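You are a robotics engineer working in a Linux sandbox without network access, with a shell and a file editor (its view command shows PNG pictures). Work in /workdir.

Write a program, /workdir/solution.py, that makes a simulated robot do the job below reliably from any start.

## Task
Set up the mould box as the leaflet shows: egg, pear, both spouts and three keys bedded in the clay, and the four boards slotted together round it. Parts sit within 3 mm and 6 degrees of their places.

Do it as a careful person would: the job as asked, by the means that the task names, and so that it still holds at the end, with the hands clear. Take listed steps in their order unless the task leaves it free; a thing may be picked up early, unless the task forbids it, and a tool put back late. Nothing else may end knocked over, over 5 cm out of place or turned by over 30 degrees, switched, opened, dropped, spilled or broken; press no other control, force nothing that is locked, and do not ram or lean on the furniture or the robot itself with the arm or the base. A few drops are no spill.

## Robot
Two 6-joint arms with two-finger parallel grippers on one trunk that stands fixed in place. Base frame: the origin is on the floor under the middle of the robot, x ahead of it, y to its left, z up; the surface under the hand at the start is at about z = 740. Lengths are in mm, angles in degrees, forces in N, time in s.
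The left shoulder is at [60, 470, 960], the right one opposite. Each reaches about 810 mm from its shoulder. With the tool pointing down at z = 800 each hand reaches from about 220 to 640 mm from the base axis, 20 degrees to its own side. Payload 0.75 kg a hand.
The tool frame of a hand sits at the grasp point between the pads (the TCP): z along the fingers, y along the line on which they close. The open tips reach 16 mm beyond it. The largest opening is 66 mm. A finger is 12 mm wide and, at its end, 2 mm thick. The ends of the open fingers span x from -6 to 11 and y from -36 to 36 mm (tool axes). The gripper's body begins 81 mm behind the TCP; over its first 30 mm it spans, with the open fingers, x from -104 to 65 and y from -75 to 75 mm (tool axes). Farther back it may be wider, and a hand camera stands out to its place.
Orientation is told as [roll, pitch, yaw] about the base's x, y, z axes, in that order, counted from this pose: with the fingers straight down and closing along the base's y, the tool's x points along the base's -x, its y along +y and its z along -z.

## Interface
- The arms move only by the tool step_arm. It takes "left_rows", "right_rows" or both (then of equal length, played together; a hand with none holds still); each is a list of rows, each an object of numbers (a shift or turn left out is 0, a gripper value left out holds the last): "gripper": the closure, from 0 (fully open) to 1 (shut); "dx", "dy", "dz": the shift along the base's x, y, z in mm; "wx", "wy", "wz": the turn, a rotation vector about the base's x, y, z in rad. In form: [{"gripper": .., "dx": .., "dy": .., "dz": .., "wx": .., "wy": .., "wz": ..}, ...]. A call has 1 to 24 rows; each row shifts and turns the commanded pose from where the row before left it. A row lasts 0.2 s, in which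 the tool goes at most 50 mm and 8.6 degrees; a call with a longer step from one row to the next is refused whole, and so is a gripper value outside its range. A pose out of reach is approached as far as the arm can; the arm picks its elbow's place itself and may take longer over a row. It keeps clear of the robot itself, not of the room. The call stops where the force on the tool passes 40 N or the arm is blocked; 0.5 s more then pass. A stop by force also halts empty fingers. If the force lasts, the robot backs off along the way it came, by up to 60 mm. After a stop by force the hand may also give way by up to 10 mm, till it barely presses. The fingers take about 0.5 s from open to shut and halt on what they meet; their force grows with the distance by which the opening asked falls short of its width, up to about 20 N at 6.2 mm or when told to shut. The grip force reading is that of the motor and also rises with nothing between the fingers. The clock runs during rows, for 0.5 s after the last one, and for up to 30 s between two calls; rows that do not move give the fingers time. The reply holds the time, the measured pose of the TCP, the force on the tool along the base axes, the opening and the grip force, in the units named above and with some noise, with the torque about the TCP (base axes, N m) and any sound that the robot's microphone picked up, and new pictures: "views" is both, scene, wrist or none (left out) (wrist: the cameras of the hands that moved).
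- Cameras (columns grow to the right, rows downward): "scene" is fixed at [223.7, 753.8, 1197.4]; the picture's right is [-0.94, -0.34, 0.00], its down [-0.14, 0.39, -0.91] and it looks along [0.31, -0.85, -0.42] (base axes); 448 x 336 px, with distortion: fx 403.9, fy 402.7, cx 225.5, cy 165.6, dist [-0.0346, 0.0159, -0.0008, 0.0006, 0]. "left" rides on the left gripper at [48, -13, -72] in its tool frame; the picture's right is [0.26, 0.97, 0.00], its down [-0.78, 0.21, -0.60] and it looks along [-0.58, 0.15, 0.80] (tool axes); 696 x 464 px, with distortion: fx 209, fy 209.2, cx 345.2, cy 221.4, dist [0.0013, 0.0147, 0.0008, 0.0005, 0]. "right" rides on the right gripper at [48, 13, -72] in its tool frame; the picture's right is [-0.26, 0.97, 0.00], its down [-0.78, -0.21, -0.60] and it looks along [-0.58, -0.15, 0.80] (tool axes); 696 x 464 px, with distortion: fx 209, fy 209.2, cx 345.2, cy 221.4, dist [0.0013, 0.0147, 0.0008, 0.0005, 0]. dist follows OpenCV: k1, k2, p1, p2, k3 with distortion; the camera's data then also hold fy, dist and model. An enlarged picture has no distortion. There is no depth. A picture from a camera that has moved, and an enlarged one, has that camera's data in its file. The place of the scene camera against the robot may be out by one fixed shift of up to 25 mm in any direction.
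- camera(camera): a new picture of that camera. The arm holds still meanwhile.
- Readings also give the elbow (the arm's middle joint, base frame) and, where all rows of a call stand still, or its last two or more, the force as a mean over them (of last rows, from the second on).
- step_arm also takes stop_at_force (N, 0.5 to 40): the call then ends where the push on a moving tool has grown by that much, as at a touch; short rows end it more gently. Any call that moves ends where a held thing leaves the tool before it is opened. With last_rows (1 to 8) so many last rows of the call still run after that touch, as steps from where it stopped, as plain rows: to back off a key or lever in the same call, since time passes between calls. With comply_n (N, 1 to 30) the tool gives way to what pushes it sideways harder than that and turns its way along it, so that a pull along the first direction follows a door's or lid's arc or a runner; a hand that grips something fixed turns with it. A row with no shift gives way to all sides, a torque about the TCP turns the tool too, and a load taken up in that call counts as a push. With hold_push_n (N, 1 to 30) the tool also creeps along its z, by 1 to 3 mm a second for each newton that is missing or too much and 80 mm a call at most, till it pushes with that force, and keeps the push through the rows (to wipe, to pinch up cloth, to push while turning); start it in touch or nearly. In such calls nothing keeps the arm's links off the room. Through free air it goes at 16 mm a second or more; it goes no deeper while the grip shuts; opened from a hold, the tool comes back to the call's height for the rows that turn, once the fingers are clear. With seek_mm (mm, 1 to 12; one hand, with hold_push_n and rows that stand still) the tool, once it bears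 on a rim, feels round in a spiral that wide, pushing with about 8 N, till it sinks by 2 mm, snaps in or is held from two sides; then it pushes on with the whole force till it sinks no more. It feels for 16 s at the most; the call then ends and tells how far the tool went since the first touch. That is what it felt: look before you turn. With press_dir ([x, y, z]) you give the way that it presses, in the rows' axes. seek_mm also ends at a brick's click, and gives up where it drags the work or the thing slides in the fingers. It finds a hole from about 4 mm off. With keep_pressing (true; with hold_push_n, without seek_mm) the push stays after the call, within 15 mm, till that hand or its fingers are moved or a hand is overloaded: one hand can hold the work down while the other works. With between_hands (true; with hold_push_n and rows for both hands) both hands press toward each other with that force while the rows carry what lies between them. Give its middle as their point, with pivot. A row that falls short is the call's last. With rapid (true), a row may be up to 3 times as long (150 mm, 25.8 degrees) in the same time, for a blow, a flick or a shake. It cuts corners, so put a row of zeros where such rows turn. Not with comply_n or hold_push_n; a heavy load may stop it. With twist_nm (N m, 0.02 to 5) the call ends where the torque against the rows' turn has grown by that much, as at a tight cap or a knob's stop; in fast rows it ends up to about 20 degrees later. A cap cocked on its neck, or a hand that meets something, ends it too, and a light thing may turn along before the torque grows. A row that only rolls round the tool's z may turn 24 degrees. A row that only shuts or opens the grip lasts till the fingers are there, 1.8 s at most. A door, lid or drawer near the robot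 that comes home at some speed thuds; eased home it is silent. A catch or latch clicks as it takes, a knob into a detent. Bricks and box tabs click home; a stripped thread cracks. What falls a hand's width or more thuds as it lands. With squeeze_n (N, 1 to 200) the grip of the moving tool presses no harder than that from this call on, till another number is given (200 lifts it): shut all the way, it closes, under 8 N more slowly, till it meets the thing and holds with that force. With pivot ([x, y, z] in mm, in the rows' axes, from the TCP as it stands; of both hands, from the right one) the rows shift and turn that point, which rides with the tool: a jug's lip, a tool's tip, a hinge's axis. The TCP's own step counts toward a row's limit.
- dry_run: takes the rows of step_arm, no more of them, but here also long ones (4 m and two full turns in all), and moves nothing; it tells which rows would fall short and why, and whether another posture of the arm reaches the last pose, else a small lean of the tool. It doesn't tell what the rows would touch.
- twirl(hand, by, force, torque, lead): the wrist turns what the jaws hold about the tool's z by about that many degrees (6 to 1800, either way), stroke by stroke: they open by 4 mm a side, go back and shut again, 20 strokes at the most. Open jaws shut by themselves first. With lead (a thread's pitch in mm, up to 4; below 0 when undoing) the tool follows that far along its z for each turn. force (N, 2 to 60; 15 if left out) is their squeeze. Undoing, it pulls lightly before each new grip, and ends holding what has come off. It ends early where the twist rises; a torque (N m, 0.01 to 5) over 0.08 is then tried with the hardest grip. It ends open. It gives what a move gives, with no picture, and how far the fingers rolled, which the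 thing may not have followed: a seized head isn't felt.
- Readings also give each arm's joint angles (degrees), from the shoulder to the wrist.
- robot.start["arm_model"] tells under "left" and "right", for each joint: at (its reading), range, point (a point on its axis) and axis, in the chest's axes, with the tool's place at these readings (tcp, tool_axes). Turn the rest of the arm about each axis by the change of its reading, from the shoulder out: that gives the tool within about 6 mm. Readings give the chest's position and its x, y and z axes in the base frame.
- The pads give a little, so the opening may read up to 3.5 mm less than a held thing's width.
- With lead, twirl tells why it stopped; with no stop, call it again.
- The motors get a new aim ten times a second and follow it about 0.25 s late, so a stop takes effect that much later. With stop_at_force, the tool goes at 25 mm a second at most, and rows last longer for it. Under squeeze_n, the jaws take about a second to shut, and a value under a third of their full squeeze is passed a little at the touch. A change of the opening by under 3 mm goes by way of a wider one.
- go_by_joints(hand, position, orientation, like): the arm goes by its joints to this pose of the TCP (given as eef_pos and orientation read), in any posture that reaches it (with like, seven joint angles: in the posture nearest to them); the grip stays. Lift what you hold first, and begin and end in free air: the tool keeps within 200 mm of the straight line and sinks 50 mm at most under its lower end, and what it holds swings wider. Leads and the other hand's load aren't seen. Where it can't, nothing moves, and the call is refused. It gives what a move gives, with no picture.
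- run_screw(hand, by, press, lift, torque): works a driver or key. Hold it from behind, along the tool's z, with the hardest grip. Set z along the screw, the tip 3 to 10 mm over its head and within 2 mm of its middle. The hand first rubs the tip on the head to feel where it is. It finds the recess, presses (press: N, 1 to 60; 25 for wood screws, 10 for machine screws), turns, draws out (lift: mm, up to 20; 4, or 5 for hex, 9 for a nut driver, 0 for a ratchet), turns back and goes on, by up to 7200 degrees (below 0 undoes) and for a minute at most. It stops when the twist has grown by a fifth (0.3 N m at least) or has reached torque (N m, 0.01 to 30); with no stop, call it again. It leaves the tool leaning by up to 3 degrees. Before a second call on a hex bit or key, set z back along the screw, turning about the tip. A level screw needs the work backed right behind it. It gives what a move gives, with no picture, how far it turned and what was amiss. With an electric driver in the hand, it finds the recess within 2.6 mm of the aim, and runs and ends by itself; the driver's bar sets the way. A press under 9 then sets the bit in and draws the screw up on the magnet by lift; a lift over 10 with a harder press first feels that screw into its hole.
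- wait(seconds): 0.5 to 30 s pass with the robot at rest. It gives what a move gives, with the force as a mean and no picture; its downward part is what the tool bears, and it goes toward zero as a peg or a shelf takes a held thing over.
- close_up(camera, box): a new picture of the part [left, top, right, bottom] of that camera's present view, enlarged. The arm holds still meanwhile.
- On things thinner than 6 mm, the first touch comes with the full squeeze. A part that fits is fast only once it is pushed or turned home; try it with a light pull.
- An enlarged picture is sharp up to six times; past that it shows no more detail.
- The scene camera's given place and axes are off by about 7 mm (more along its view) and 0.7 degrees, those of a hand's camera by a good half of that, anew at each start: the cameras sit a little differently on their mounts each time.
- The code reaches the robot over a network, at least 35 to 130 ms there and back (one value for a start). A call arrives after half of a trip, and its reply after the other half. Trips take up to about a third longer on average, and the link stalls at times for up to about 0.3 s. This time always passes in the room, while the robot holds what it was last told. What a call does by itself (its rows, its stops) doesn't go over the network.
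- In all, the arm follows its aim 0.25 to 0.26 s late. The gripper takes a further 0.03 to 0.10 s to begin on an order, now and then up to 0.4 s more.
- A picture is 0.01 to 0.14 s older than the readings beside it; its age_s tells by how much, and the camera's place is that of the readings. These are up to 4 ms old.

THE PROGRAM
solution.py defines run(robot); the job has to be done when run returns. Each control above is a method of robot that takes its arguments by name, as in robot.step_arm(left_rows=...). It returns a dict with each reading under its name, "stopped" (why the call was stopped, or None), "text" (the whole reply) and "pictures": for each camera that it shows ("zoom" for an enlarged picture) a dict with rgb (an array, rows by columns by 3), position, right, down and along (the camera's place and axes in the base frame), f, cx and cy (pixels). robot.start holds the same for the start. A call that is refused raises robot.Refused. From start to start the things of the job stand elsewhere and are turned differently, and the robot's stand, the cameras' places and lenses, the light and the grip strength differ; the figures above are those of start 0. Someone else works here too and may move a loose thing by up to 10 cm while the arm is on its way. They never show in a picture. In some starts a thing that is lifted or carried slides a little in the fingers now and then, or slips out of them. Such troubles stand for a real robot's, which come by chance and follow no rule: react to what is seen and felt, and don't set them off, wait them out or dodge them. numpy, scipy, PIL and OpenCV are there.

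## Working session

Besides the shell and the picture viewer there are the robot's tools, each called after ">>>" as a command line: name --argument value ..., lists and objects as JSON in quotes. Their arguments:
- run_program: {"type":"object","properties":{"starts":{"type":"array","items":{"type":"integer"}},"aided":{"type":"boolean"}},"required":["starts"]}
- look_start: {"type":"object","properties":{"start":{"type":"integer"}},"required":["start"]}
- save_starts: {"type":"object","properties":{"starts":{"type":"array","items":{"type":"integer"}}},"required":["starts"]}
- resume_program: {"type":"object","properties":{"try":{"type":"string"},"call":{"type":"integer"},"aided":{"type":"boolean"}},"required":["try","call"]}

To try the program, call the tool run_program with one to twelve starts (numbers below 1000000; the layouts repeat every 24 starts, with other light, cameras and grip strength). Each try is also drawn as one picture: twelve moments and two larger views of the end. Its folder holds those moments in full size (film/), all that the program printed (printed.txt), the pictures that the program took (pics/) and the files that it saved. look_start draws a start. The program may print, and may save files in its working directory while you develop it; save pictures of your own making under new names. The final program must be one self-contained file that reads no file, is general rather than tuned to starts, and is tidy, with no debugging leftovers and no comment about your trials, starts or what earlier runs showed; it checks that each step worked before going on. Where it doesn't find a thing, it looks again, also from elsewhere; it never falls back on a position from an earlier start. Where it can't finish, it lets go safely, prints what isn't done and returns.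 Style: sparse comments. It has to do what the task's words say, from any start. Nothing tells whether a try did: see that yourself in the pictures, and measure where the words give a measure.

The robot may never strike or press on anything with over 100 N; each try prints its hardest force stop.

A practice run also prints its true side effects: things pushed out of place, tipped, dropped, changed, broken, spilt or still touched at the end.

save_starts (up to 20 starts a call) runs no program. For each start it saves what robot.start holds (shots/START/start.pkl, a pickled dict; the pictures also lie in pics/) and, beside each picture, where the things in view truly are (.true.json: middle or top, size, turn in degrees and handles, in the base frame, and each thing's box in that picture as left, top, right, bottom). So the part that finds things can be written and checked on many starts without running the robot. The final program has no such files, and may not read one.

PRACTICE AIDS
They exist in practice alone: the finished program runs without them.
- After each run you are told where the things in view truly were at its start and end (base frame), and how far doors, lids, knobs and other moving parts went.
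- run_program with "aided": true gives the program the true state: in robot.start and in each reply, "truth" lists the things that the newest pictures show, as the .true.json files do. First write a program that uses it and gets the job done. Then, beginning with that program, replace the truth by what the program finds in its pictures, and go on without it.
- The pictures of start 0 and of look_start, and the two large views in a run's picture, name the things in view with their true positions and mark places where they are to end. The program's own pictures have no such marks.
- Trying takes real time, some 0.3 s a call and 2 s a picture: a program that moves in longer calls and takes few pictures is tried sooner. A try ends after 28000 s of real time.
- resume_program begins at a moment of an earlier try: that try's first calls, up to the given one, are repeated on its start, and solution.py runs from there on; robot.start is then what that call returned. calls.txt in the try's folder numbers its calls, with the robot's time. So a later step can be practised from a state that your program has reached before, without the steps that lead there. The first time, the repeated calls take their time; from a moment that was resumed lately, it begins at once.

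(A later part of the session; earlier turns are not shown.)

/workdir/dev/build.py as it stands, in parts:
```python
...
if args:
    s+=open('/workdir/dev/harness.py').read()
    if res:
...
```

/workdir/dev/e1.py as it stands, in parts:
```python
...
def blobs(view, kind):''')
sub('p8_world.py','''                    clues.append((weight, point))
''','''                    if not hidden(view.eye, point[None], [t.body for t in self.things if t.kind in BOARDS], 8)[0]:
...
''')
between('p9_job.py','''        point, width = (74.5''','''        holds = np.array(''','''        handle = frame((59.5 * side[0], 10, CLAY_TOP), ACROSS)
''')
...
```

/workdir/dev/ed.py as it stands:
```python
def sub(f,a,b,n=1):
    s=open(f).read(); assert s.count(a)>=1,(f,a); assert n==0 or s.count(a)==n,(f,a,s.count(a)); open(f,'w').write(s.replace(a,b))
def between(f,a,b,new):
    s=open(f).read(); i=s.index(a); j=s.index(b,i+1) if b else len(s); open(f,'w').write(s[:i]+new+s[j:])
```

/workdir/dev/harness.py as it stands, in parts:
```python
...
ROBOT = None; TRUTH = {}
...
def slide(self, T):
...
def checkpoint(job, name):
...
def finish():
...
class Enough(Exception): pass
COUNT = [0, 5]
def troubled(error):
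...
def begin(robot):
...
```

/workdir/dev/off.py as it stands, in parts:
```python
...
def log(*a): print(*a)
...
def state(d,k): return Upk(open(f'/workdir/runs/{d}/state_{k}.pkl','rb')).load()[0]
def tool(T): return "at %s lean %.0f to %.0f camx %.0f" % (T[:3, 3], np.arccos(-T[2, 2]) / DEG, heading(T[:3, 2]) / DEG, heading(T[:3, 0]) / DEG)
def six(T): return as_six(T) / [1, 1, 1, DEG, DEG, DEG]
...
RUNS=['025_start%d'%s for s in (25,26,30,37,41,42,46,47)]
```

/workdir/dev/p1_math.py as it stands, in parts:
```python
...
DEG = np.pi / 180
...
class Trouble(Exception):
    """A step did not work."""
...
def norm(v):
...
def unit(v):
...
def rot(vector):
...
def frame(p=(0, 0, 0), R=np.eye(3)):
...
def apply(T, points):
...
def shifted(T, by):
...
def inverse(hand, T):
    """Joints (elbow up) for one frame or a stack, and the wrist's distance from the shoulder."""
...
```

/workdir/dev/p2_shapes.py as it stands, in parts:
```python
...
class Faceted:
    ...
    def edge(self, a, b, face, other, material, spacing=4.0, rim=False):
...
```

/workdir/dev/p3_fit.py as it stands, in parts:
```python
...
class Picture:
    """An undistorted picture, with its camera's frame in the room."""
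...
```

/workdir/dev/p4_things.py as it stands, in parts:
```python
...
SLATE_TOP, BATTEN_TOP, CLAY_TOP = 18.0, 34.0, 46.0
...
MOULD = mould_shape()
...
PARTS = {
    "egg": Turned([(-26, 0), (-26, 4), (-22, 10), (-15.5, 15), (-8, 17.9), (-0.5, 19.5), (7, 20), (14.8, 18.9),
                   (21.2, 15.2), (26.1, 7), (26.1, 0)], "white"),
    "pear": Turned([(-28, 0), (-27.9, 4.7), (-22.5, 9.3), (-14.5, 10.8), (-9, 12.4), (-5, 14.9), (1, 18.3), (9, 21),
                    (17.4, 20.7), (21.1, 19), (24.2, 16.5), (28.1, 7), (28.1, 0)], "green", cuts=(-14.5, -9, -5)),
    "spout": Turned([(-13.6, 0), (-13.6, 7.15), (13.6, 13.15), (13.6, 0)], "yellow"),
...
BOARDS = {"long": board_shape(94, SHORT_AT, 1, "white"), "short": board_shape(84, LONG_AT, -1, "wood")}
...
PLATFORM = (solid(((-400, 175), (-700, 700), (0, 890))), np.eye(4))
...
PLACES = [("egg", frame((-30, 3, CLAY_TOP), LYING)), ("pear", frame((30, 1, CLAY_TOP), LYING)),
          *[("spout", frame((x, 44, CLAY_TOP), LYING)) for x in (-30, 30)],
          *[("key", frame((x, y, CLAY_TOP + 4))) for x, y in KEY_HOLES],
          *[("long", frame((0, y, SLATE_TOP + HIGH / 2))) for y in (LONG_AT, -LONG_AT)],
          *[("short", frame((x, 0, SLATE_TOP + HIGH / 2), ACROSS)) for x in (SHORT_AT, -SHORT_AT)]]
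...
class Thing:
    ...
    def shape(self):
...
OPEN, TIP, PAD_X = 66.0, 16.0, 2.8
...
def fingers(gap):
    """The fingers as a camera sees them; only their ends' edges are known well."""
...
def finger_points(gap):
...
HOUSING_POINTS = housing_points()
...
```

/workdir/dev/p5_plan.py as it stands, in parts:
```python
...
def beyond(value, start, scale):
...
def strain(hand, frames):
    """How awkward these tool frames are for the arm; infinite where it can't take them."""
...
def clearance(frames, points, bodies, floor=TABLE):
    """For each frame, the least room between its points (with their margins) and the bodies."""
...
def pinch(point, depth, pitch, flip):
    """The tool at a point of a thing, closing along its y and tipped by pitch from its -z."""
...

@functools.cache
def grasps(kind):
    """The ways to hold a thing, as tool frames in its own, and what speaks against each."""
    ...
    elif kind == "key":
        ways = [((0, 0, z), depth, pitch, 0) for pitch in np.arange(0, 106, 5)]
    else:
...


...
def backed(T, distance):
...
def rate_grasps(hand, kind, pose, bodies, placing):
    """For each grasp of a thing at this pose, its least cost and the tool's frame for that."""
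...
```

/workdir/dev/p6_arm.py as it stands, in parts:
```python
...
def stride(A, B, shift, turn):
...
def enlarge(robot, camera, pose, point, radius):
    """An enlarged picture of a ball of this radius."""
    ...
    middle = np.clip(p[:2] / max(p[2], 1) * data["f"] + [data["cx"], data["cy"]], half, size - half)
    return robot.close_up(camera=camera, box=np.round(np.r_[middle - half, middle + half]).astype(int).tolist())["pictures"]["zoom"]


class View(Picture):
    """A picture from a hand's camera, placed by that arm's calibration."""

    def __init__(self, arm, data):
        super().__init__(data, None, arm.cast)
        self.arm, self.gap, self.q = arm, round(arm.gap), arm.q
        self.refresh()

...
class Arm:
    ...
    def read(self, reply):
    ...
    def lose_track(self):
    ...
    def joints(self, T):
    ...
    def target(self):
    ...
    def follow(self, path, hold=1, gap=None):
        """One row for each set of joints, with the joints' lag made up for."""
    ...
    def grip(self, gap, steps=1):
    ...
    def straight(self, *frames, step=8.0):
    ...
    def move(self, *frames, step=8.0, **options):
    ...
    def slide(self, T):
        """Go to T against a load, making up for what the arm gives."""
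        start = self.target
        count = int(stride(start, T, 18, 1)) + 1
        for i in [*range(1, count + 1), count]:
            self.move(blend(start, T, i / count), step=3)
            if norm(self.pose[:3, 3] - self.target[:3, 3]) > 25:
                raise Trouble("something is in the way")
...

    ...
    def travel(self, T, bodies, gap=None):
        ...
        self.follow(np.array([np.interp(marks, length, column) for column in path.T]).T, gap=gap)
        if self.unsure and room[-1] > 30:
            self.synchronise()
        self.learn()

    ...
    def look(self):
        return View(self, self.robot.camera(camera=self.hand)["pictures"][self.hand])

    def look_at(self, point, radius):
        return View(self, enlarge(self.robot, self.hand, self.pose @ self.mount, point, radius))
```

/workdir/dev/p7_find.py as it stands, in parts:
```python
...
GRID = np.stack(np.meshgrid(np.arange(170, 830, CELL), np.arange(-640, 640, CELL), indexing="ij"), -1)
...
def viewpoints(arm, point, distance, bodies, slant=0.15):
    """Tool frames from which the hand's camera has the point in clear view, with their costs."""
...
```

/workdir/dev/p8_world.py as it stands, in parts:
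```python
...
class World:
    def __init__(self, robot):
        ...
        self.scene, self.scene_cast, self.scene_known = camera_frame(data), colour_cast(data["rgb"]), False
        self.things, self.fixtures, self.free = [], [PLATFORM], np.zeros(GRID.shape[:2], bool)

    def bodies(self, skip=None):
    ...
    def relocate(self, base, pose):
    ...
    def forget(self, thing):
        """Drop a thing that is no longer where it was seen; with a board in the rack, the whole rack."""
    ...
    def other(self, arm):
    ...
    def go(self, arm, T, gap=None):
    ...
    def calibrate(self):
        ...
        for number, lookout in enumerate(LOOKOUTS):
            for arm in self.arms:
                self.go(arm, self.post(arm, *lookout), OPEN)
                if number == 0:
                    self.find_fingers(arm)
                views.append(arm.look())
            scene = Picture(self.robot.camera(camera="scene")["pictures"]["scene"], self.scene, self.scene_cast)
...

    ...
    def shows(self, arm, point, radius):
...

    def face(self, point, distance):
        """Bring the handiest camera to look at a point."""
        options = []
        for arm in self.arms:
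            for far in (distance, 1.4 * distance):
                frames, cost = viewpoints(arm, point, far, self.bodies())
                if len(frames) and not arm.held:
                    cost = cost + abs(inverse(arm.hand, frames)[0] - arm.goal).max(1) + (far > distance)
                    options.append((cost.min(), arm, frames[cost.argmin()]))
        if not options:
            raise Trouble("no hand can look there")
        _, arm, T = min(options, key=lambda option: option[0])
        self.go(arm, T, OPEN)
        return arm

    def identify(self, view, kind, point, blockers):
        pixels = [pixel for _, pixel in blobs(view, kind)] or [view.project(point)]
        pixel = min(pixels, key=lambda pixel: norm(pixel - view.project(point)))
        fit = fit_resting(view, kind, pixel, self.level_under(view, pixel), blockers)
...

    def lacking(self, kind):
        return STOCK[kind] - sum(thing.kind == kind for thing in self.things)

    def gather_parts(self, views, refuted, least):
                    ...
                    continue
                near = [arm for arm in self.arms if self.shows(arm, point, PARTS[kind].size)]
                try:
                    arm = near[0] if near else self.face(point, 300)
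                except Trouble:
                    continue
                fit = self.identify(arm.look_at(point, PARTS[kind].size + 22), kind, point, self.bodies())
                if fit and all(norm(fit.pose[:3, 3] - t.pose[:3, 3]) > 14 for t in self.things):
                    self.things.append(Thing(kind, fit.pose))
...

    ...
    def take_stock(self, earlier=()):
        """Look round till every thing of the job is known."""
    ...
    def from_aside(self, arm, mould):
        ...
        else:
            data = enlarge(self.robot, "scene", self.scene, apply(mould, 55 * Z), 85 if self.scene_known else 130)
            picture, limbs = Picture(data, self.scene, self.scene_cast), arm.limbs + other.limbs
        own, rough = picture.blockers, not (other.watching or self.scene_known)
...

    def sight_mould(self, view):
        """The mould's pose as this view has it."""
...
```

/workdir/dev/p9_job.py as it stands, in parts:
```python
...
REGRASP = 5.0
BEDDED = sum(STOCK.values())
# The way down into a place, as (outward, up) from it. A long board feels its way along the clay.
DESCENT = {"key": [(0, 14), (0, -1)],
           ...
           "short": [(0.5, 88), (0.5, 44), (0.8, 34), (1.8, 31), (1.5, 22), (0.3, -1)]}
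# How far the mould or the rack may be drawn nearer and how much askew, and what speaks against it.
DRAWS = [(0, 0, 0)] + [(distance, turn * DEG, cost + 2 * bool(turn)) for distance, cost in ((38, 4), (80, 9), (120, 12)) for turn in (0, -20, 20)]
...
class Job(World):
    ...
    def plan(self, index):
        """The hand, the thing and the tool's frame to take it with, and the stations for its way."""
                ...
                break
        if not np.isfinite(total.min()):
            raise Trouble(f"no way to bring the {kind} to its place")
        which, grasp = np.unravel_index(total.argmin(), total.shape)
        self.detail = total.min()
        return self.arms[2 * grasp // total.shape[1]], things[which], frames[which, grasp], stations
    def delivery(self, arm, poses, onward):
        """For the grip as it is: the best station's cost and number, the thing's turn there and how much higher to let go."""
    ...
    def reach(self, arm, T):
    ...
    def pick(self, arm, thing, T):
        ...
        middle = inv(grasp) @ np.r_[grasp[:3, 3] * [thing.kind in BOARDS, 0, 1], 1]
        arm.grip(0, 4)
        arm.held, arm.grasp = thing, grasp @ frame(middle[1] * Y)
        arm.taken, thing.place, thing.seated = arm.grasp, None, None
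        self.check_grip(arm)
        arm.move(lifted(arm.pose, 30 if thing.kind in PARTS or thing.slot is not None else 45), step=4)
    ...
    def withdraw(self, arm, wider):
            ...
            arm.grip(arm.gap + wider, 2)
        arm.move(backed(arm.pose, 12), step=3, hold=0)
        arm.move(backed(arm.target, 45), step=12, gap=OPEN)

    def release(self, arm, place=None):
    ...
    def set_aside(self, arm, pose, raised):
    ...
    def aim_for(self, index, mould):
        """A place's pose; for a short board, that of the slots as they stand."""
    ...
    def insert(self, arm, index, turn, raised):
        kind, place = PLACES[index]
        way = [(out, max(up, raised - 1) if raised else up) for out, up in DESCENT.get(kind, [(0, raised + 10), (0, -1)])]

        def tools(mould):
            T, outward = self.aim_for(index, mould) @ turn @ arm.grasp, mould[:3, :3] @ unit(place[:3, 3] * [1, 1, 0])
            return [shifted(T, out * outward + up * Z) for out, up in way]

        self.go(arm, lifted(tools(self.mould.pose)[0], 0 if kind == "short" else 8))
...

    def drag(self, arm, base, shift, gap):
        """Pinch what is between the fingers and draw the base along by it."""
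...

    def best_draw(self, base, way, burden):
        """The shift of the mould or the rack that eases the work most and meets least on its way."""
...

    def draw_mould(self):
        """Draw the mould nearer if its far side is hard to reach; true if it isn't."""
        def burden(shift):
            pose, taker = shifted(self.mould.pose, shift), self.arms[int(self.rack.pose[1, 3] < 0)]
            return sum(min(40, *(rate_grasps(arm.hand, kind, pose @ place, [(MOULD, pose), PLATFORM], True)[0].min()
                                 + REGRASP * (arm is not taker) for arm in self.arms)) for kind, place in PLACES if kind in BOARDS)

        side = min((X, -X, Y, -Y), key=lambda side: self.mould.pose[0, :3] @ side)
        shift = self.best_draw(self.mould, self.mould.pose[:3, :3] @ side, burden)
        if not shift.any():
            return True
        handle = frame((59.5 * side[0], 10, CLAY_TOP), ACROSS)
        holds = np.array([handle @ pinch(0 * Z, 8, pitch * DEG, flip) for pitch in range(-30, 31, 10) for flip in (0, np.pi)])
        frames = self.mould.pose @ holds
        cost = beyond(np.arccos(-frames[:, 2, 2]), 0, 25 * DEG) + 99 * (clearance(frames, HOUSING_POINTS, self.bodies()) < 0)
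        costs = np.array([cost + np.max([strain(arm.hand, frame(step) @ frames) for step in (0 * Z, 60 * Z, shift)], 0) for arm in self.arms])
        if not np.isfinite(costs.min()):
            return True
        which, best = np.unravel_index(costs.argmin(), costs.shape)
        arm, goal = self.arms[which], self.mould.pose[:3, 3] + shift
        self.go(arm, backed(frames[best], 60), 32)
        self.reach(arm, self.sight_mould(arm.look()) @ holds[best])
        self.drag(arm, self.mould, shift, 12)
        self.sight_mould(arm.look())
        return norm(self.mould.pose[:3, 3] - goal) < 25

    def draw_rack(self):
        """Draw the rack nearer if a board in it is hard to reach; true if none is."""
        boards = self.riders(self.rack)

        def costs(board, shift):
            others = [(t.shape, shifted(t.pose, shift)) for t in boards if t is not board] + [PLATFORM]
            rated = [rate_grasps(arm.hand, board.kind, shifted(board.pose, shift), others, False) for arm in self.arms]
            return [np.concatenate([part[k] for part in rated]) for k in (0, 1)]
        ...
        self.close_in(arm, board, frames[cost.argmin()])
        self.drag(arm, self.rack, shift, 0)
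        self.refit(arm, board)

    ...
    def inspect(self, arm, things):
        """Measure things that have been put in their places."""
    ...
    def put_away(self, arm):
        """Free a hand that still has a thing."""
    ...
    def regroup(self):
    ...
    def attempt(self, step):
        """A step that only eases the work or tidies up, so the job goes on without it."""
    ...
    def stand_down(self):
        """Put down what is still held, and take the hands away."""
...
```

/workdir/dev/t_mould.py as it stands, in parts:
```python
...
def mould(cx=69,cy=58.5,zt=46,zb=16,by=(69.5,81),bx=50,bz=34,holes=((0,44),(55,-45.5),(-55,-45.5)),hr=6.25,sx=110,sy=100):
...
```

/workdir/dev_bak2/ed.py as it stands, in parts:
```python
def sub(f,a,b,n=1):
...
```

View /workdir/v/a.png

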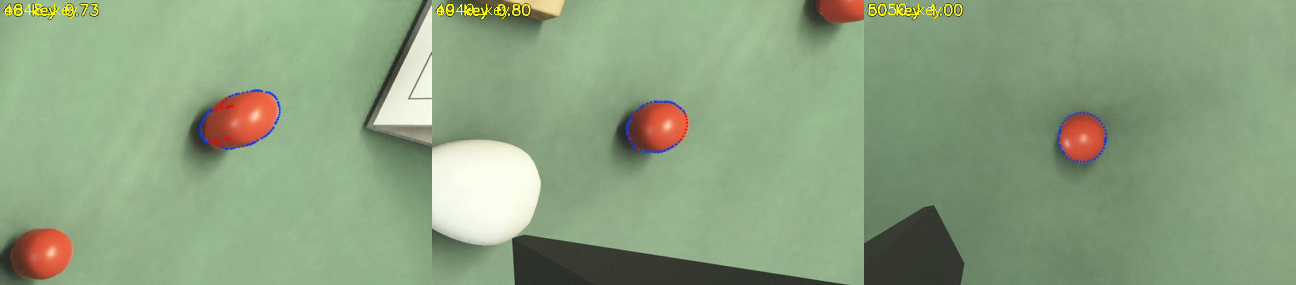

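```bash
cd /workdir; cp -r dev dev_bak3; cd dev; cat > /tmp/e.py <<'EOF'
from ed import *
f='p6_arm.py'
sub(f,'''    return robot.close_up(camera=camera, box=np.round(np.r_[middle - half, middle + half]).astype(int).tolist())["pictures"]["zoom"]''',
'''    return robot.close_up(camera=camera, box=np.round(np.r_[middle - half, middle + half]).astype(int).tolist())''')
sub(f,'''    def __init__(self, arm, data):
        super().__init__(data, None, arm.cast)
''','''    def __init__(self, arm, reply, name):
        super().__init__(reply["pictures"][name], None, arm.cast)
        arm.read(reply)
''')
sub(f,'''View(self, self.robot.camera(camera=self.hand)["pictures"][self.hand])''','''View(self, self.robot.camera(camera=self.hand), self.hand)''')
sub(f,'''View(self, enlarge(self.robot, self.hand, self.pose @ self.mount, point, radius))''','''View(self, enlarge(self.robot, self.hand, self.pose @ self.mount, point, radius), "zoom")''')
sub(f,'''        if self.unsure and room[-1] > 30:
''','''        if room[-1] > 15 and (self.unsure or stride(self.pose, self.target, 8, 1.6 * DEG) > 1):
''')
sub(f,'''        start = self.target
        count = int(stride(start, T, 18, 1)) + 1
''','''        start, self.unsure = self.target, True
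        count = int(stride(start, T, 18, 1)) + 1
''')
sub(f,'''self.target[:3, 3]) > 25:''','''self.target[:3, 3]) > 36:''')

f='p8_world.py'
sub(f,'''            data = enlarge(self.robot, "scene", self.scene, apply(mould, 55 * Z), 85 if self.scene_known else 130)
            picture, limbs = Picture(data, self.scene, self.scene_cast), arm.limbs + other.limbs''',
'''            reply = enlarge(self.robot, "scene", self.scene, apply(mould, 55 * Z), 85 if self.scene_known else 130)
            picture, limbs = Picture(reply["pictures"]["zoom"], self.scene, self.scene_cast), arm.limbs + other.limbs''')
sub(f,'''        self.things, self.fixtures, self.free = [], [PLATFORM], np.zeros(GRID.shape[:2], bool)
''','''        self.things, self.fixtures, self.free, self.eyes = [], [PLATFORM], np.zeros(GRID.shape[:2], bool), []
''')
between(f,'    def face(self','    def identify','''    def face(self, point, distance):
        """Bring the handiest camera to look at a point, from another side than the last few times."""
        options = []
        for arm, far in itertools.product(self.arms, (distance, 1.4 * distance)):
            frames, cost = viewpoints(arm, point, far, self.bodies())
            if len(frames) and not arm.held:
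                cost = cost + abs(inverse(arm.hand, frames)[0] - arm.goal).max(1) + (far > distance)
                for eye in self.eyes[-2:]:
                    cost += 3 * np.exp(-(norm((frames @ arm.mount)[:, :3, 3] - eye) / 70)**2)
                options.append((cost.min(), arm, frames[cost.argmin()]))
        if not options:
            raise Trouble("no hand can look there")
        _, arm, T = min(options, key=lambda option: option[0])
        self.go(arm, T, OPEN)
        self.eyes.append((T @ arm.mount)[:3, 3])
        return arm

''')
sub(f,'''                near = [arm for arm in self.arms if self.shows(arm, point, PARTS[kind].size)]
                try:
                    arm = near[0] if near else self.face(point, 300)
                except Trouble:
                    continue
                fit = self.identify(arm.look_at(point, PARTS[kind].size + 22), kind, point, self.bodies())
''','''                fit = self.examine(kind, point)
''')
sub(f,'''    def lacking(self''','''    def examine(self, kind, point):
        """The small part at this point, if there is one; from nearer by unless it shows well from where a hand is."""
        def look(arm):
            return self.identify(arm.look_at(point, PARTS[kind].size + 22), kind, point, self.bodies())

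        fits = [look(arm) for arm in self.arms if self.shows(arm, point, PARTS[kind].size)]
        if not any(fit and fit.support > 0.88 for fit in fits):
            with contextlib.suppress(Trouble):
                fits.append(look(self.face(point, 240)))
        return max(filter(None, fits), key=lambda fit: fit.support, default=None)

    def lacking(self''')

f='p5_plan.py'
sub(f,'np.arange(0, 106, 5)]','np.arange(0, 151, 5)]')

f='p9_job.py'
between(f,'# The way down into a place','# How far the mould','''# The way down into a place, as (outward, up) from it and the lower edge's outward swing.
# A long board feels its way along the clay; a short one swings past the clay's edge.
DESCENT = {"key": [(0, 14, 0), (0, -1, 0)],
           "long": [(3.5, 50, 0), (3.5, 22, 0), (-2.8, 20.5, 0), (-2.2, 11, 0), (-0.3, 6, 0), (0, 0, 0)],
           "short": [(0.3, 88, 0), (0.3, 44, 0), (0.5, 35, 0), (0.8, 32, 3), (0.8, 22, 3), (0.5, 14, 0), (0.3, -1, 0)]}
''')
sub(f,'''        if not np.isfinite(total.min()):
            raise Trouble(f"no way''','''        if not np.isfinite(total.min()):
            for thing in things:
                self.forget(thing)
            raise Trouble(f"no way''')
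sub(f,'''        arm.move(backed(arm.pose, 12), step=3, hold=0)
        arm.move(backed(arm.target, 45), step=12, gap=OPEN)
''','''        arm.follow(arm.straight(backed(arm.pose, 12), step=3) + [arm.joints(backed(arm.pose, back)) for back in (18, 26, 34)], hold=0)
        arm.move(backed(arm.target, 24), step=12, gap=OPEN)
''')
sub(f,'''        way = [(out, max(up, raised - 1) if raised else up) for out, up in DESCENT.get(kind, [(0, raised + 10), (0, -1)])]

        def tools(mould):
            T, outward = self.aim_for(index, mould) @ turn @ arm.grasp, mould[:3, :3] @ unit(place[:3, 3] * [1, 1, 0])
            return [shifted(T, out * outward + up * Z) for out, up in way]
''','''        way = DESCENT.get(kind, [(0, raised + 10, 0), (0, -1, 0)])

        def tools(mould):
            goal, outward = self.aim_for(index, mould) @ turn, mould[:3, :3] @ unit(place[:3, 3] * [1, 1, 0])
            return [frame(goal[:3, 3] + out * outward + (max(up, raised - 1) if raised else up) * Z,
                          rot(np.cross(outward, Z) * swing * DEG) @ goal[:3, :3]) @ arm.grasp for out, up, swing in way]
''')
between(f,'    def drag(self','    def best_draw','''    def drag(self, arm, base, shift):
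        """Draw the base along by what is between the fingers."""
        start = arm.pose
        arm.slide(shifted(start, shift))
        moved = (arm.pose - start)[:3, 3] * [1, 1, 0]
        arm.move(arm.pose)
        self.relocate(base, shifted(base.pose, moved))

''')
between(f,'    def draw_mould','    def draw_rack','''    def draw_mould(self):
        """Draw the mould nearer if its far side is hard to reach; true if it isn't."""
        def burden(shift):
            pose, taker, total = shifted(self.mould.pose, shift), self.arms[int(self.rack.pose[1, 3] < 0)], 0
            bodies = [(MOULD, pose), PLATFORM]
            for kind, place in PLACES[BEDDED:]:
                total += min(40, *(rate_grasps(arm.hand, kind, pose @ place, bodies, True)[0].min() + REGRASP * (arm is not taker)
                                   for arm in self.arms))
                bodies.append((BOARDS[kind], pose @ place))
            return total

        side = min((X, -X, Y, -Y), key=lambda side: self.mould.pose[0, :3] @ side)
        shift = self.best_draw(self.mould, self.mould.pose[:3, :3] @ side, burden)
        if not shift.any():
            return True
        holds, gap, cost = hooks(side)
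        frames = self.mould.pose @ holds
        cost = cost + beyond(np.arccos(-frames[:, 2, 2]), 0, 35 * DEG) + 99 * (clearance(frames, HOUSING_POINTS, self.bodies()) < 0)
        costs = np.array([cost + np.max([strain(arm.hand, frame(step) @ frames) for step in (0 * Z, 60 * Z, shift)], 0) for arm in self.arms])
        if not np.isfinite(costs.min()):
            raise Trouble("no hand can draw the mould")
        which, best = np.unravel_index(costs.argmin(), costs.shape)
        arm, goal = self.arms[which], self.mould.pose[:3, 3] + shift
        self.detail = log("hook", arm.hand, side, costs.min(), tool(frames[best]), six(holds[best]))
        self.go(arm, backed(frames[best], 60), gap)
        self.reach(arm, self.sight_mould(arm.look()) @ holds[best])
        self.drag(arm, self.mould, shift + 4 * unit(shift))
        arm.move(shifted(arm.target, -3 * unit(shift)), hold=0)
        self.withdraw(arm, 0)
        self.sight_mould(arm.look())
        return norm(self.mould.pose[:3, 3] - goal) < 25

''')
sub(f,'''        self.drag(arm, self.rack, shift, 0)
''','''        arm.grip(0, 4)
        self.drag(arm, self.rack, shift)
        self.withdraw(arm, 7)
''')
sub(f,'''        for arm in self.arms:
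            if arm.held:
                self.put_away(arm)
''','''        for arm in self.arms:
            arm.unsure = True
            if arm.held:
                self.put_away(arm)
''')
f='p5_plan.py'
sub(f,'''@functools.cache
def turns(''','''def hooks(side):
    """Tool frames in the mould's with a finger on each side of a batten, or of the clay beside a bed; the opening; their costs."""
    middle, top, width, depth, rolls = ((0, 74.5), BATTEN_TOP, 12, 9, (12, 16, 20)) if side[1] else ((59.5, 10), CLAY_TOP, 17, 11, (0, 8, 16))
    handle = frame(np.r_[middle * np.where(side[:2], side[:2], 1), top], np.c_[np.cross(side, Z), side, Z])
    ways = list(itertools.product(rolls, range(-48, 49, 8), (0, np.pi)))
    frames = np.array([handle @ frame(-depth / 2 * Z, rot(-X * roll * DEG)) @ pinch(0 * Z, depth / 2, pitch * DEG, flip)
                       for roll, pitch, flip in ways])
    room = clearance(frames, finger_points(width + 8), [(MOULD, np.eye(4))], 0) if side[1] else np.full(len(ways), 9.0)
    return frames, width + 8, beyond(-room, -2, 1) + [beyond(roll, 0, 16) for roll, _, _ in ways]


@functools.cache
def turns(''')
sub('harness.py','COUNT = [0, 5]','COUNT = [0, 8]')
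EOF
PYTHONPATH=. python3 /tmp/e.py; cat > t_hook.py <<'EOF'
from off import *
for side in (Y,-Y,X):
    f,g,c=hooks(side)
    room=clearance(f,finger_points(g),[(MOULD,np.eye(4))],0)
    print(side,g); print(room.reshape(3,-1,2)[...,0].round(1)); print(tool(f[26+12]))
EOF
python3 t_hook.py
```

```text
[0. 1. 0.] 20
[[-6.4 -3.3 -2.6 -2.2 -1.9 -1.5 -0.2 -1.6 -2.  -2.5 -3.  -6.1 -7.4]
 [-4.9 -2.4 -1.8 -1.3 -0.8 -0.4  0.9 -0.5 -1.  -1.6 -2.3 -4.6 -6.7]
 [-3.5 -1.6 -0.9 -0.3  0.3  0.9  1.9  0.7  0.  -0.7 -1.5 -3.2 -6. ]]
at [ 2.8  77.67 40.55] lean 16 to -90 camx 180
[-0. -1. -0.] 20
[[-6.4 -3.3 -2.6 -2.2 -1.9 -1.5 -0.2 -1.6 -2.  -2.5 -3.  -6.1 -7.4]
 [-4.9 -2.4 -1.8 -1.3 -0.8 -0.4  0.9 -0.5 -1.  -1.6 -2.3 -4.6 -6.7]
 [-3.5 -1.6 -0.9 -0.3  0.3  0.9  1.9  0.7  0.  -0.7 -1.5 -3.2 -6. ]]
at [ -2.8  -77.67  40.55] lean 16 to 90 camx 0
[1. 0. 0.] 25
[[-13.  -13.  -12.9 -12.6 -12.2 -11.7 -11.  -11.7 -12.2 -12.6 -12.9 -13.  -13. ]
 [-11.1 -11.1 -11.  -10.8 -10.4  -9.8  -9.2  -9.8 -10.4 -10.8 -11.  -11.1 -11.1]
 [ -9.2  -9.2  -9.1  -8.8  -8.4  -7.9  -7.3  -7.9  -8.4  -8.8  -9.1  -9.2  -9.2]]
at [60.96  7.2  50.9 ] lean 8 to 180 camx 90
```

```bash
cd /workdir/dev; cat > /tmp/e.py <<'EOF'
from ed import *
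f='p5_plan.py'
between(f,'def hooks(side)','@functools.cache\ndef turns(','''def hooks(side):
    """Tool frames in the mould's with one open finger behind a batten or in a bed, the opening, and their costs."""
    tip, gap, rolls = ((0, 65 * side[1], 26), 46, (16, 20, 24, 28)) if side[1] else ((45 * side[0], 10, 35), 30, (0, 8, 16, 24))
    ways = list(itertools.product(rolls, range(-48, 49, 8), (0, np.pi)))
    frames = np.array([frame(tip, np.c_[np.cross(side, Z), side, Z] @ rot(-X * roll * DEG)) @ pinch(gap / 2 * Y, 0, pitch * DEG, flip)
                       for roll, pitch, flip in ways])
    room = clearance(frames, finger_points(gap), [(MOULD, np.eye(4))], 0) if side[1] else np.full(len(ways), 9.0)
    return frames, gap, beyond(-room, -2, 1.2) + [beyond(roll, 0, 20) for roll, _, _ in ways]


''')
EOF
PYTHONPATH=. python3 /tmp/e.py; sed -i 's/reshape(3/reshape(4/' t_hook.py; python3 t_hook.py | head -6; cat > t_draw2.py <<'EOF'
from off import *
class Stop(Exception): pass
for d in RUNS:
    j=state(d,'a'); print(d,six(j.mould.pose))
    def go(*a): raise Stop
    j.go=go
    import off
    L=[]
    off.log=lambda *a: L.append(a)
    try: print(' ->',j.draw_mould())
    except Stop: print(' -> draw')
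    except Trouble as e: print(' ->',e)
    print('  ',[(a[2],round(a[3]),round(a[5],1)) for i,a in enumerate(L) if a[0]=='draw' and (i==0 or a[5]<L[i-1][5])],[a for a in L if a[0]=='hook'])
EOF
python3 t_draw2.py
```

```text
[0. 1. 0.] 46
[[-5.1 -4.2 -1.7 -0.3  0.2  0.7  1.1  0.6  0.  -0.6 -3.9 -4.9 -7.7]
 [-4.2 -3.  -1.1  0.8  1.3  1.2  2.2  1.   1.2  0.  -2.6 -3.9 -6.7]
 [-3.2 -1.7 -0.4  1.1  0.8  1.   2.   0.8  1.   0.4 -1.3 -2.9 -5.7]
 [-2.1 -0.5  0.3  0.6  0.2  0.8  1.7  0.6  0.4  0.6 -0.  -1.8 -4.9]]
at [ 2.8  92.09 33.17] lean 20 to -90 camx 180
025_start25 [549.     0.26 740.     0.     0.    10.72]
 -> draw
   [(0, 0, np.float64(47.9)), (38, 0, np.float64(17.1))] [('hook', 'left', array([-1., -0., -0.]), np.float64(0.7110900573403687), 'at [485.44   2.43 788.51] lean 25 to -62 camx 97', array([-62.05,  13.95,  48.51, 112.46, 109.16, -15.8 ]))]
025_start26 [462.07  10.64 740.     0.     0.    13.21]
 -> True
   [(0, 0, np.float64(6.6))] []
025_start30 [571.28  35.16 740.     0.     0.   177.39]
 -> draw
   [(0, 0, np.float64(47.5)), (80, 0, np.float64(17.0)), (80, -20, np.float64(16.8)), (120, 0, np.float64(15.0))] [('hook', 'left', array([1., 0., 0.]), np.float64(0.8534506689627507), 'at [509.02  31.94 788.51] lean 25 to -75 camx 84', array([  62.05,    6.05,   48.51, -115.23,  118.71,   33.04]))]
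025_start37 [569.92 -56.37 740.    -0.    -0.   -92.6 ]
 -> draw
   [(0, 0, np.float64(53.4)), (38, 0, np.float64(22.1))] [('hook', 'right', array([-0., -1., -0.]), np.float64(1.3371674096705317), 'at [477.8  -54.99 773.17] lean 20 to -3 camx 87', array([   2.8 ,  -92.09,   33.17,   -0.  , -177.27,  -31.26]))]
025_start41 [602.93 -52.97 740.     0.     0.   -88.44]
 -> draw
   [(0, 0, np.float64(91.4)), (38, 0, np.float64(86.5)), (80, 0, np.float64(57.4)), (80, 20, np.float64(31.6))] [('hook', 'right', array([-0., -1., -0.]), np.float64(1.6423869246541638), 'at [510.95 -58.28 773.17] lean 20 to 2 camx 92', array([   2.8 ,  -92.09,   33.17,   -0.  , -177.27,  -31.26]))]
025_start42 [ 394.27   51.16  740.     -0.     -0.   -179.19]
 -> True
   [(0, 0, np.float64(0.8))] []
025_start46 [541.33 -26.6  740.     0.     0.   174.28]
 -> draw
   [(0, 0, np.float64(48.3)), (38, 0, np.float64(24.4)), (38, -20, np.float64(24.3)), (80, -20, np.float64(20.8))] [('hook', 'right', array([1., 0., 0.]), np.float64(0.4198575803332236), 'at [478.05 -37.44 787.38] lean 18 to 58 camx 87', array([  61.89,   17.1 ,   47.38,  116.31, -114.04,    8.13]))]
025_start47 [375.51   6.32 740.     0.     0.   -20.83]
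 -> True
   [(0, 0, np.float64(2.8))] []
```

```bash
cd /workdir/dev; cat > x_seek.py <<'EOF'

def run(robot):
    job = begin(robot)
    try:
        job.take_stock(job.calibrate()); checkpoint(job, "a")
        job.attempt(job.draw_mould)
        log("mould now", six(job.mould.pose))
        aim_for, low = job.aim_for, job.lower
        for index, off in ((4, (2.6, 0, 0)), (5, (-2.0, 2.0, 0)), (6, (0, -3.2, 0))):
            job.aim_for = lambda i, m: shifted(aim_for(i, m), np.array(off))
            def lower2(arm, stages, *a):
                if low(arm, stages, *a): return True
                p0 = arm.pose
                r = ROBOT.step_arm(**{arm.hand + "_rows": [{"dx": 0.0}] * 2}, hold_push_n=6, seek_mm=5, press_dir=[0, 0, -1])
                arm.read(r); arm.lose_track()
                log("seek", r["stopped"], "moved", (arm.pose - p0)[:3, 3], "left", (arm.pose - stages[-1])[:3, 3], "off", off, "F", arm.force, "gap", arm.gap, r["text"][:260].replace("\n", " "))
                return True
            try:
                arm, thing, T, (poses, _, onward) = job.plan(index)
                job.pick(arm, thing, T)
                station, turn, raised = job.delivery(arm, poses, onward)
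                if station: job.set_aside(arm, poses[station] @ turn, raised); continue
                job.lower = lower2
                try: job.insert(arm, index, turn, raised)
                finally: job.lower = low
                job.inspect(arm, [thing])
            except Trouble as e:
                log("TROUBLE", e); job.regroup()
        job.stand_down()
    except (Enough, Trouble) as e: print("enough:", e)
    finally: print(ROBOT.n, ROBOT.t); finish()
EOF
cd ..; python3 dev/build.py x_seek
```

```text
2169 lines
```

>>> run_program --starts '[25,30,37,41,46]' --aided true

```text
start 25: the program crashed; ended at 4 s after 3 calls; force stops 0; side effects: none; picture: runs/026_start25/film.png
truly, at the start (base frame, mm): mould board middle [552.0, -1.0, 763.0], turned 10.0 degrees; clay egg middle [383.0, -418.0, 759.0], turned -84.0 degrees; pouring spout middle [473.0, -239.0, 774.0], turned -98.0 degrees; clay pear middle [332.0, -150.0, 757.0], turned -146.0 degrees; pouring spout middle [457.0, -348.0, 774.0], turned -98.0 degrees; mould key middle [523.0, -458.0, 753.0], turned 113.0 degrees; mould key middle [552.0, -399.0, 753.0], turned 125.0 degrees; mould key middle [670.0, -228.0, 753.0], turned 128.0 degrees; long board middle [313.0, 254.0, 788.0], turned -98.0 degrees; short board middle [359.0, 248.0, 788.0], turned -98.0 degrees; long board middle [404.0, 242.0, 788.0], turned -98.0 degrees; short board middle [450.0, 235.0, 788.0], turned -98.0 degrees; model rest middle [456.0, -262.0, 755.0], turned -98.0 degrees; key block middle [555.0, -235.0, 748.0], turned -90.0 degrees; board rack middle [381.0, 245.0, 754.0], turned -98.0 degrees
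truly, at the end (base frame, mm): mould board middle [552.0, -1.0, 763.0], turned 10.0 degrees; clay egg middle [383.0, -418.0, 759.0], turned -84.0 degrees; pouring spout middle [473.0, -239.0, 774.0], turned -98.0 degrees; clay pear middle [332.0, -150.0, 757.0], turned -146.0 degrees; pouring spout middle [457.0, -348.0, 774.0], turned -98.0 degrees; mould key middle [523.0, -458.0, 753.0], turned 113.0 degrees; mould key middle [552.0, -399.0, 753.0], turned 125.0 degrees; mould key middle [670.0, -228.0, 753.0], turned 128.0 degrees; long board middle [313.0, 254.0, 788.0], turned -98.0 degrees; short board middle [359.0, 248.0, 788.0], turned -98.0 degrees; long board middle [404.0, 242.0, 788.0], turned -98.0 degrees; short board middle [450.0, 235.0, 788.0], turned -98.0 degrees; board rack middle [381.0, 245.0, 754.0], turned -98.0 degrees; model rest middle [456.0, -262.0, 755.0], turned -98.0 degrees; key block middle [555.0, -235.0, 748.0], turned -90.0 degrees
3 3.5
Traceback (most recent call last):
  File "solution.py", line 2143, in run
    job.take_stock(job.calibrate()); checkpoint(job, "a")
                   ~~~~~~~~~~~~~^^
  File "solution.py", line 1252, in calibrate
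    self.find_fingers(arm)
    ~~~~~~~~~~~~~~~~~^^^^^
  File "solution.py", line 2039, in g
    r = f(self, *a, **k); after(self, r, *a, **k); return r
  File "solution.py", line 1206, in find_fingers
    view = arm.look_at(apply(arm.pose, 2 * Z), 42)
  File "solution.py", line 1019, in look_at
    return View(self, enlarge(self.robot, self.hand, self.pose @ self.mount, point, radius), "zoom")
  File "solution.py", line 830, in __init__
    arm.read(reply)
    ~~~~~~~~^^^^^^^
  File "solution.py", line 853, in read
    R = Rotation.from_euler("xyz", reply[self.hand + "_orientation"], degrees=True).as_matrix() @ hand_axes(0)
                                   ~~~~~^^^^^^^^^^^^^^^^^^^^^^^^^^^^
KeyError: 'left_orientation'

start 30: the program crashed; ended at 4 s after 3 calls; force stops 0; side effects: none; picture: runs/026_start30/film.png
truly, at the start (base frame, mm): mould board middle [570.0, 29.0, 763.0], turned 177.0 degrees; clay egg middle [626.0, -271.0, 759.0], turned -96.0 degrees; pouring spout middle [478.0, -216.0, 774.0], turned -87.0 degrees; clay pear middle [355.0, -207.0, 757.0], turned 146.0 degrees; pouring spout middle [483.0, -326.0, 774.0], turned -87.0 degrees; mould key middle [623.0, -181.0, 753.0], turned -171.0 degrees; mould key middle [419.0, -435.0, 753.0], turned -175.0 degrees; mould key middle [388.0, -315.0, 753.0], turned 55.0 degrees; long board middle [474.0, 271.0, 788.0], turned -96.0 degrees; short board middle [520.0, 266.0, 788.0], turned -96.0 degrees; long board middle [566.0, 261.0, 788.0], turned -96.0 degrees; short board middle [611.0, 256.0, 788.0], turned -96.0 degrees; model rest middle [466.0, -242.0, 755.0], turned -87.0 degrees; key block middle [555.0, -235.0, 748.0], turned -90.0 degrees; board rack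 middle [543.0, 263.0, 754.0], turned -96.0 degrees
truly, at the end (base frame, mm): mould board middle [570.0, 29.0, 763.0], turned 177.0 degrees; clay egg middle [626.0, -271.0, 759.0], turned -96.0 degrees; pouring spout middle [478.0, -216.0, 774.0], turned -87.0 degrees; clay pear middle [355.0, -207.0, 757.0], turned 146.0 degrees; pouring spout middle [483.0, -326.0, 774.0], turned -87.0 degrees; mould key middle [623.0, -181.0, 753.0], turned -171.0 degrees; mould key middle [419.0, -435.0, 753.0], turned -175.0 degrees; mould key middle [388.0, -315.0, 753.0], turned 55.0 degrees; long board middle [474.0, 271.0, 788.0], turned -96.0 degrees; short board middle [520.0, 266.0, 788.0], turned -96.0 degrees; long board middle [566.0, 261.0, 788.0], turned -96.0 degrees; short board middle [611.0, 256.0, 788.0], turned -96.0 degrees; model rest middle [466.0, -242.0, 755.0], turned -87.0 degrees; key block middle [555.0, -235.0, 748.0], turned -90.0 degrees; board rack middle [543.0, 263.0, 754.0], turned -96.0 degrees
3 3.4
Traceback (most recent call last):
  File "solution.py", line 2143, in run
    job.take_stock(job.calibrate()); checkpoint(job, "a")
                   ~~~~~~~~~~~~~^^
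  File "solution.py", line 1252, in calibrate
    self.find_fingers(arm)
    ~~~~~~~~~~~~~~~~~^^^^^
  File "solution.py", line 2039, in g
    r = f(self, *a, **k); after(self, r, *a, **k); return r
  File "solution.py", line 1206, in find_fingers
    view = arm.look_at(apply(arm.pose, 2 * Z), 42)
  File "solution.py", line 1019, in look_at
    return View(self, enlarge(self.robot, self.hand, self.pose @ self.mount, point, radius), "zoom")
  File "solution.py", line 830, in __init__
    arm.read(reply)
    ~~~~~~~~^^^^^^^
  File "solution.py", line 853, in read
    R = Rotation.from_euler("xyz", reply[self.hand + "_orientation"], degrees=True).as_matrix() @ hand_axes(0)
                                   ~~~~~^^^^^^^^^^^^^^^^^^^^^^^^^^^^
KeyError: 'left_orientation'

start 37: the program crashed; ended at 4 s after 3 calls; force stops 0; side effects: none; picture: runs/026_start37/film.png
truly, at the start (base frame, mm): mould board middle [575.0, -58.0, 763.0], turned -92.0 degrees; clay egg middle [554.0, -405.0, 759.0], turned 30.0 degrees; pouring spout middle [424.0, -321.0, 774.0], turned -84.0 degrees; clay pear middle [390.0, -149.0, 757.0], turned 124.0 degrees; pouring spout middle [436.0, -430.0, 774.0], turned -84.0 degrees; mould key middle [383.0, -14.0, 753.0], turned 177.0 degrees; mould key middle [617.0, -304.0, 753.0], turned 49.0 degrees; mould key middle [286.0, -49.0, 753.0], turned 123.0 degrees; long board middle [466.0, 192.0, 788.0], turned -73.0 degrees; short board middle [510.0, 205.0, 788.0], turned -73.0 degrees; long board middle [554.0, 218.0, 788.0], turned -73.0 degrees; short board middle [598.0, 232.0, 788.0], turned -73.0 degrees; board rack middle [532.0, 212.0, 754.0], turned -73.0 degrees; model rest middle [413.0, -347.0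, 755.0], turned -84.0 degrees; key block middle [556.0, -294.0, 748.0], turned -83.0 degrees
truly, at the end (base frame, mm): mould board middle [575.0, -58.0, 763.0], turned -92.0 degrees; clay egg middle [554.0, -405.0, 759.0], turned 30.0 degrees; pouring spout middle [424.0, -321.0, 774.0], turned -84.0 degrees; clay pear middle [390.0, -149.0, 757.0], turned 124.0 degrees; pouring spout middle [436.0, -430.0, 774.0], turned -84.0 degrees; mould key middle [383.0, -14.0, 753.0], turned 177.0 degrees; mould key middle [617.0, -304.0, 753.0], turned 49.0 degrees; mould key middle [286.0, -49.0, 753.0], turned 123.0 degrees; long board middle [466.0, 192.0, 788.0], turned -73.0 degrees; short board middle [510.0, 205.0, 788.0], turned -73.0 degrees; long board middle [554.0, 218.0, 788.0], turned -73.0 degrees; short board middle [598.0, 232.0, 788.0], turned -73.0 degrees; board rack middle [532.0, 212.0, 754.0], turned -73.0 degrees; model rest middle [413.0, -347.0, 755.0], turned -84.0 degrees; key block middle [556.0, -294.0, 748.0], turned -83.0 degrees
3 3.5
Traceback (most recent call last):
  File "solution.py", line 2143, in run
    job.take_stock(job.calibrate()); checkpoint(job, "a")
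                   ~~~~~~~~~~~~~^^
  File "solution.py", line 1252, in calibrate
    self.find_fingers(arm)
    ~~~~~~~~~~~~~~~~~^^^^^
  File "solution.py", line 2039, in g
    r = f(self, *a, **k); after(self, r, *a, **k); return r
  File "solution.py", line 1206, in find_fingers
    view = arm.look_at(apply(arm.pose, 2 * Z), 42)
  File "solution.py", line 1019, in look_at
    return View(self, enlarge(self.robot, self.hand, self.pose @ self.mount, point, radius), "zoom")
  File "solution.py", line 830, in __init__
    arm.read(reply)
    ~~~~~~~~^^^^^^^
  File "solution.py", line 853, in read
    R = Rotation.from_euler("xyz", reply[self.hand + "_orientation"], degrees=True).as_matrix() @ hand_axes(0)
                                   ~~~~~^^^^^^^^^^^^^^^^^^^^^^^^^^^^
KeyError: 'left_orientation'

start 41: the program crashed; ended at 4 s after 3 calls; force stops 0; side effects: none; picture: runs/026_start41/film.png
truly, at the start (base frame, mm): mould board middle [597.0, -57.0, 763.0], turned -88.0 degrees; clay egg middle [433.0, -366.0, 759.0], turned -153.0 degrees; pouring spout middle [511.0, -303.0, 774.0], turned -90.0 degrees; clay pear middle [584.0, -427.0, 757.0], turned 105.0 degrees; pouring spout middle [510.0, -413.0, 774.0], turned -90.0 degrees; mould key middle [387.0, -72.0, 753.0], turned 43.0 degrees; mould key middle [361.0, -306.0, 753.0], turned 166.0 degrees; mould key middle [339.0, -156.0, 753.0], turned -112.0 degrees; long board middle [421.0, 131.0, 788.0], turned -61.0 degrees; short board middle [461.0, 153.0, 788.0], turned -61.0 degrees; long board middle [501.0, 175.0, 788.0], turned -61.0 degrees; short board middle [541.0, 198.0, 788.0], turned -61.0 degrees; model rest middle [497.0, -328.0, 755.0], turned -90.0 degrees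; board rack middle [481.0, 164.0, 754.0], turned -61.0 degrees; key block middle [605.0, -285.0, 748.0], turned -90.0 degrees
truly, at the end (base frame, mm): mould board middle [597.0, -57.0, 763.0], turned -88.0 degrees; clay egg middle [433.0, -366.0, 759.0], turned -153.0 degrees; pouring spout middle [511.0, -303.0, 774.0], turned -90.0 degrees; clay pear middle [584.0, -427.0, 757.0], turned 105.0 degrees; pouring spout middle [510.0, -413.0, 774.0], turned -90.0 degrees; mould key middle [387.0, -72.0, 753.0], turned 43.0 degrees; mould key middle [361.0, -306.0, 753.0], turned 166.0 degrees; mould key middle [339.0, -156.0, 753.0], turned -112.0 degrees; long board middle [421.0, 131.0, 788.0], turned -61.0 degrees; short board middle [461.0, 153.0, 788.0], turned -61.0 degrees; long board middle [501.0, 175.0, 788.0], turned -61.0 degrees; short board middle [541.0, 198.0, 788.0], turned -61.0 degrees; model rest middle [497.0, -328.0, 755.0], turned -90.0 degrees; key block middle [605.0, -285.0, 748.0], turned -90.0 degrees; board rack middle [481.0, 164.0, 754.0], turned -61.0 degrees
3 3.5
Traceback (most recent call last):
  File "solution.py", line 2143, in run
    job.take_stock(job.calibrate()); checkpoint(job, "a")
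                   ~~~~~~~~~~~~~^^
  File "solution.py", line 1252, in calibrate
    self.find_fingers(arm)
    ~~~~~~~~~~~~~~~~~^^^^^
  File "solution.py", line 2039, in g
    r = f(self, *a, **k); after(self, r, *a, **k); return r
  File "solution.py", line 1206, in find_fingers
    view = arm.look_at(apply(arm.pose, 2 * Z), 42)
  File "solution.py", line 1019, in look_at
    return View(self, enlarge(self.robot, self.hand, self.pose @ self.mount, point, radius), "zoom")
  File "solution.py", line 830, in __init__
    arm.read(reply)
    ~~~~~~~~^^^^^^^
  File "solution.py", line 853, in read
    R = Rotation.from_euler("xyz", reply[self.hand + "_orientation"], degrees=True).as_matrix() @ hand_axes(0)
                                   ~~~~~^^^^^^^^^^^^^^^^^^^^^^^^^^^^
KeyError: 'left_orientation'

start 46: the program crashed; ended at 8 s after 5 calls; force stops 0; side effects: none; picture: runs/026_start46/film.png
truly, at the start (base frame, mm): mould board middle [541.0, -27.0, 763.0], turned 174.0 degrees; clay egg middle [695.0, -277.0, 759.0], turned 167.0 degrees; pouring spout middle [435.0, -275.0, 774.0], turned -101.0 degrees; clay pear middle [539.0, -367.0, 757.0], turned -177.0 degrees; pouring spout middle [414.0, -383.0, 774.0], turned -101.0 degrees; mould key middle [336.0, -33.0, 753.0], turned -23.0 degrees; mould key middle [448.0, -463.0, 753.0], turned 138.0 degrees; mould key middle [376.0, -114.0, 753.0], turned 47.0 degrees; long board middle [336.0, 260.0, 788.0], turned -97.0 degrees; short board middle [381.0, 255.0, 788.0], turned -97.0 degrees; long board middle [427.0, 249.0, 788.0], turned -97.0 degrees; short board middle [473.0, 244.0, 788.0], turned -97.0 degrees; board rack middle [404.0, 252.0, 754.0], turned -97.0 degrees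; model rest middle [417.0, -297.0, 755.0], turned -101.0 degrees
truly, at the end (base frame, mm): mould board middle [541.0, -27.0, 763.0], turned 174.0 degrees; clay egg middle [695.0, -277.0, 759.0], turned 167.0 degrees; pouring spout middle [435.0, -275.0, 774.0], turned -101.0 degrees; clay pear middle [539.0, -367.0, 757.0], turned -177.0 degrees; pouring spout middle [414.0, -383.0, 774.0], turned -101.0 degrees; mould key middle [336.0, -33.0, 753.0], turned -23.0 degrees; mould key middle [448.0, -463.0, 753.0], turned 138.0 degrees; mould key middle [376.0, -114.0, 753.0], turned 47.0 degrees; long board middle [336.0, 260.0, 788.0], turned -97.0 degrees; short board middle [381.0, 255.0, 788.0], turned -97.0 degrees; long board middle [427.0, 249.0, 788.0], turned -97.0 degrees; short board middle [473.0, 244.0, 788.0], turned -97.0 degrees; board rack middle [404.0, 252.0, 754.0], turned -97.0 degrees; model rest middle [417.0, -297.0, 755.0], turned -101.0 degrees
5 7.5
Traceback (most recent call last):
  File "solution.py", line 2143, in run
    job.take_stock(job.calibrate()); checkpoint(job, "a")
                   ~~~~~~~~~~~~~^^
  File "solution.py", line 1252, in calibrate
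    self.find_fingers(arm)
    ~~~~~~~~~~~~~~~~~^^^^^
  File "solution.py", line 2039, in g
    r = f(self, *a, **k); after(self, r, *a, **k); return r
  File "solution.py", line 1206, in find_fingers
    view = arm.look_at(apply(arm.pose, 2 * Z), 42)
  File "solution.py", line 1019, in look_at
    return View(self, enlarge(self.robot, self.hand, self.pose @ self.mount, point, radius), "zoom")
  File "solution.py", line 830, in __init__
    arm.read(reply)
    ~~~~~~~~^^^^^^^
  File "solution.py", line 853, in read
    R = Rotation.from_euler("xyz", reply[self.hand + "_orientation"], degrees=True).as_matrix() @ hand_axes(0)
                                   ~~~~~^^^^^^^^^^^^^^^^^^^^^^^^^^^^
KeyError: 'left_orientation'
```

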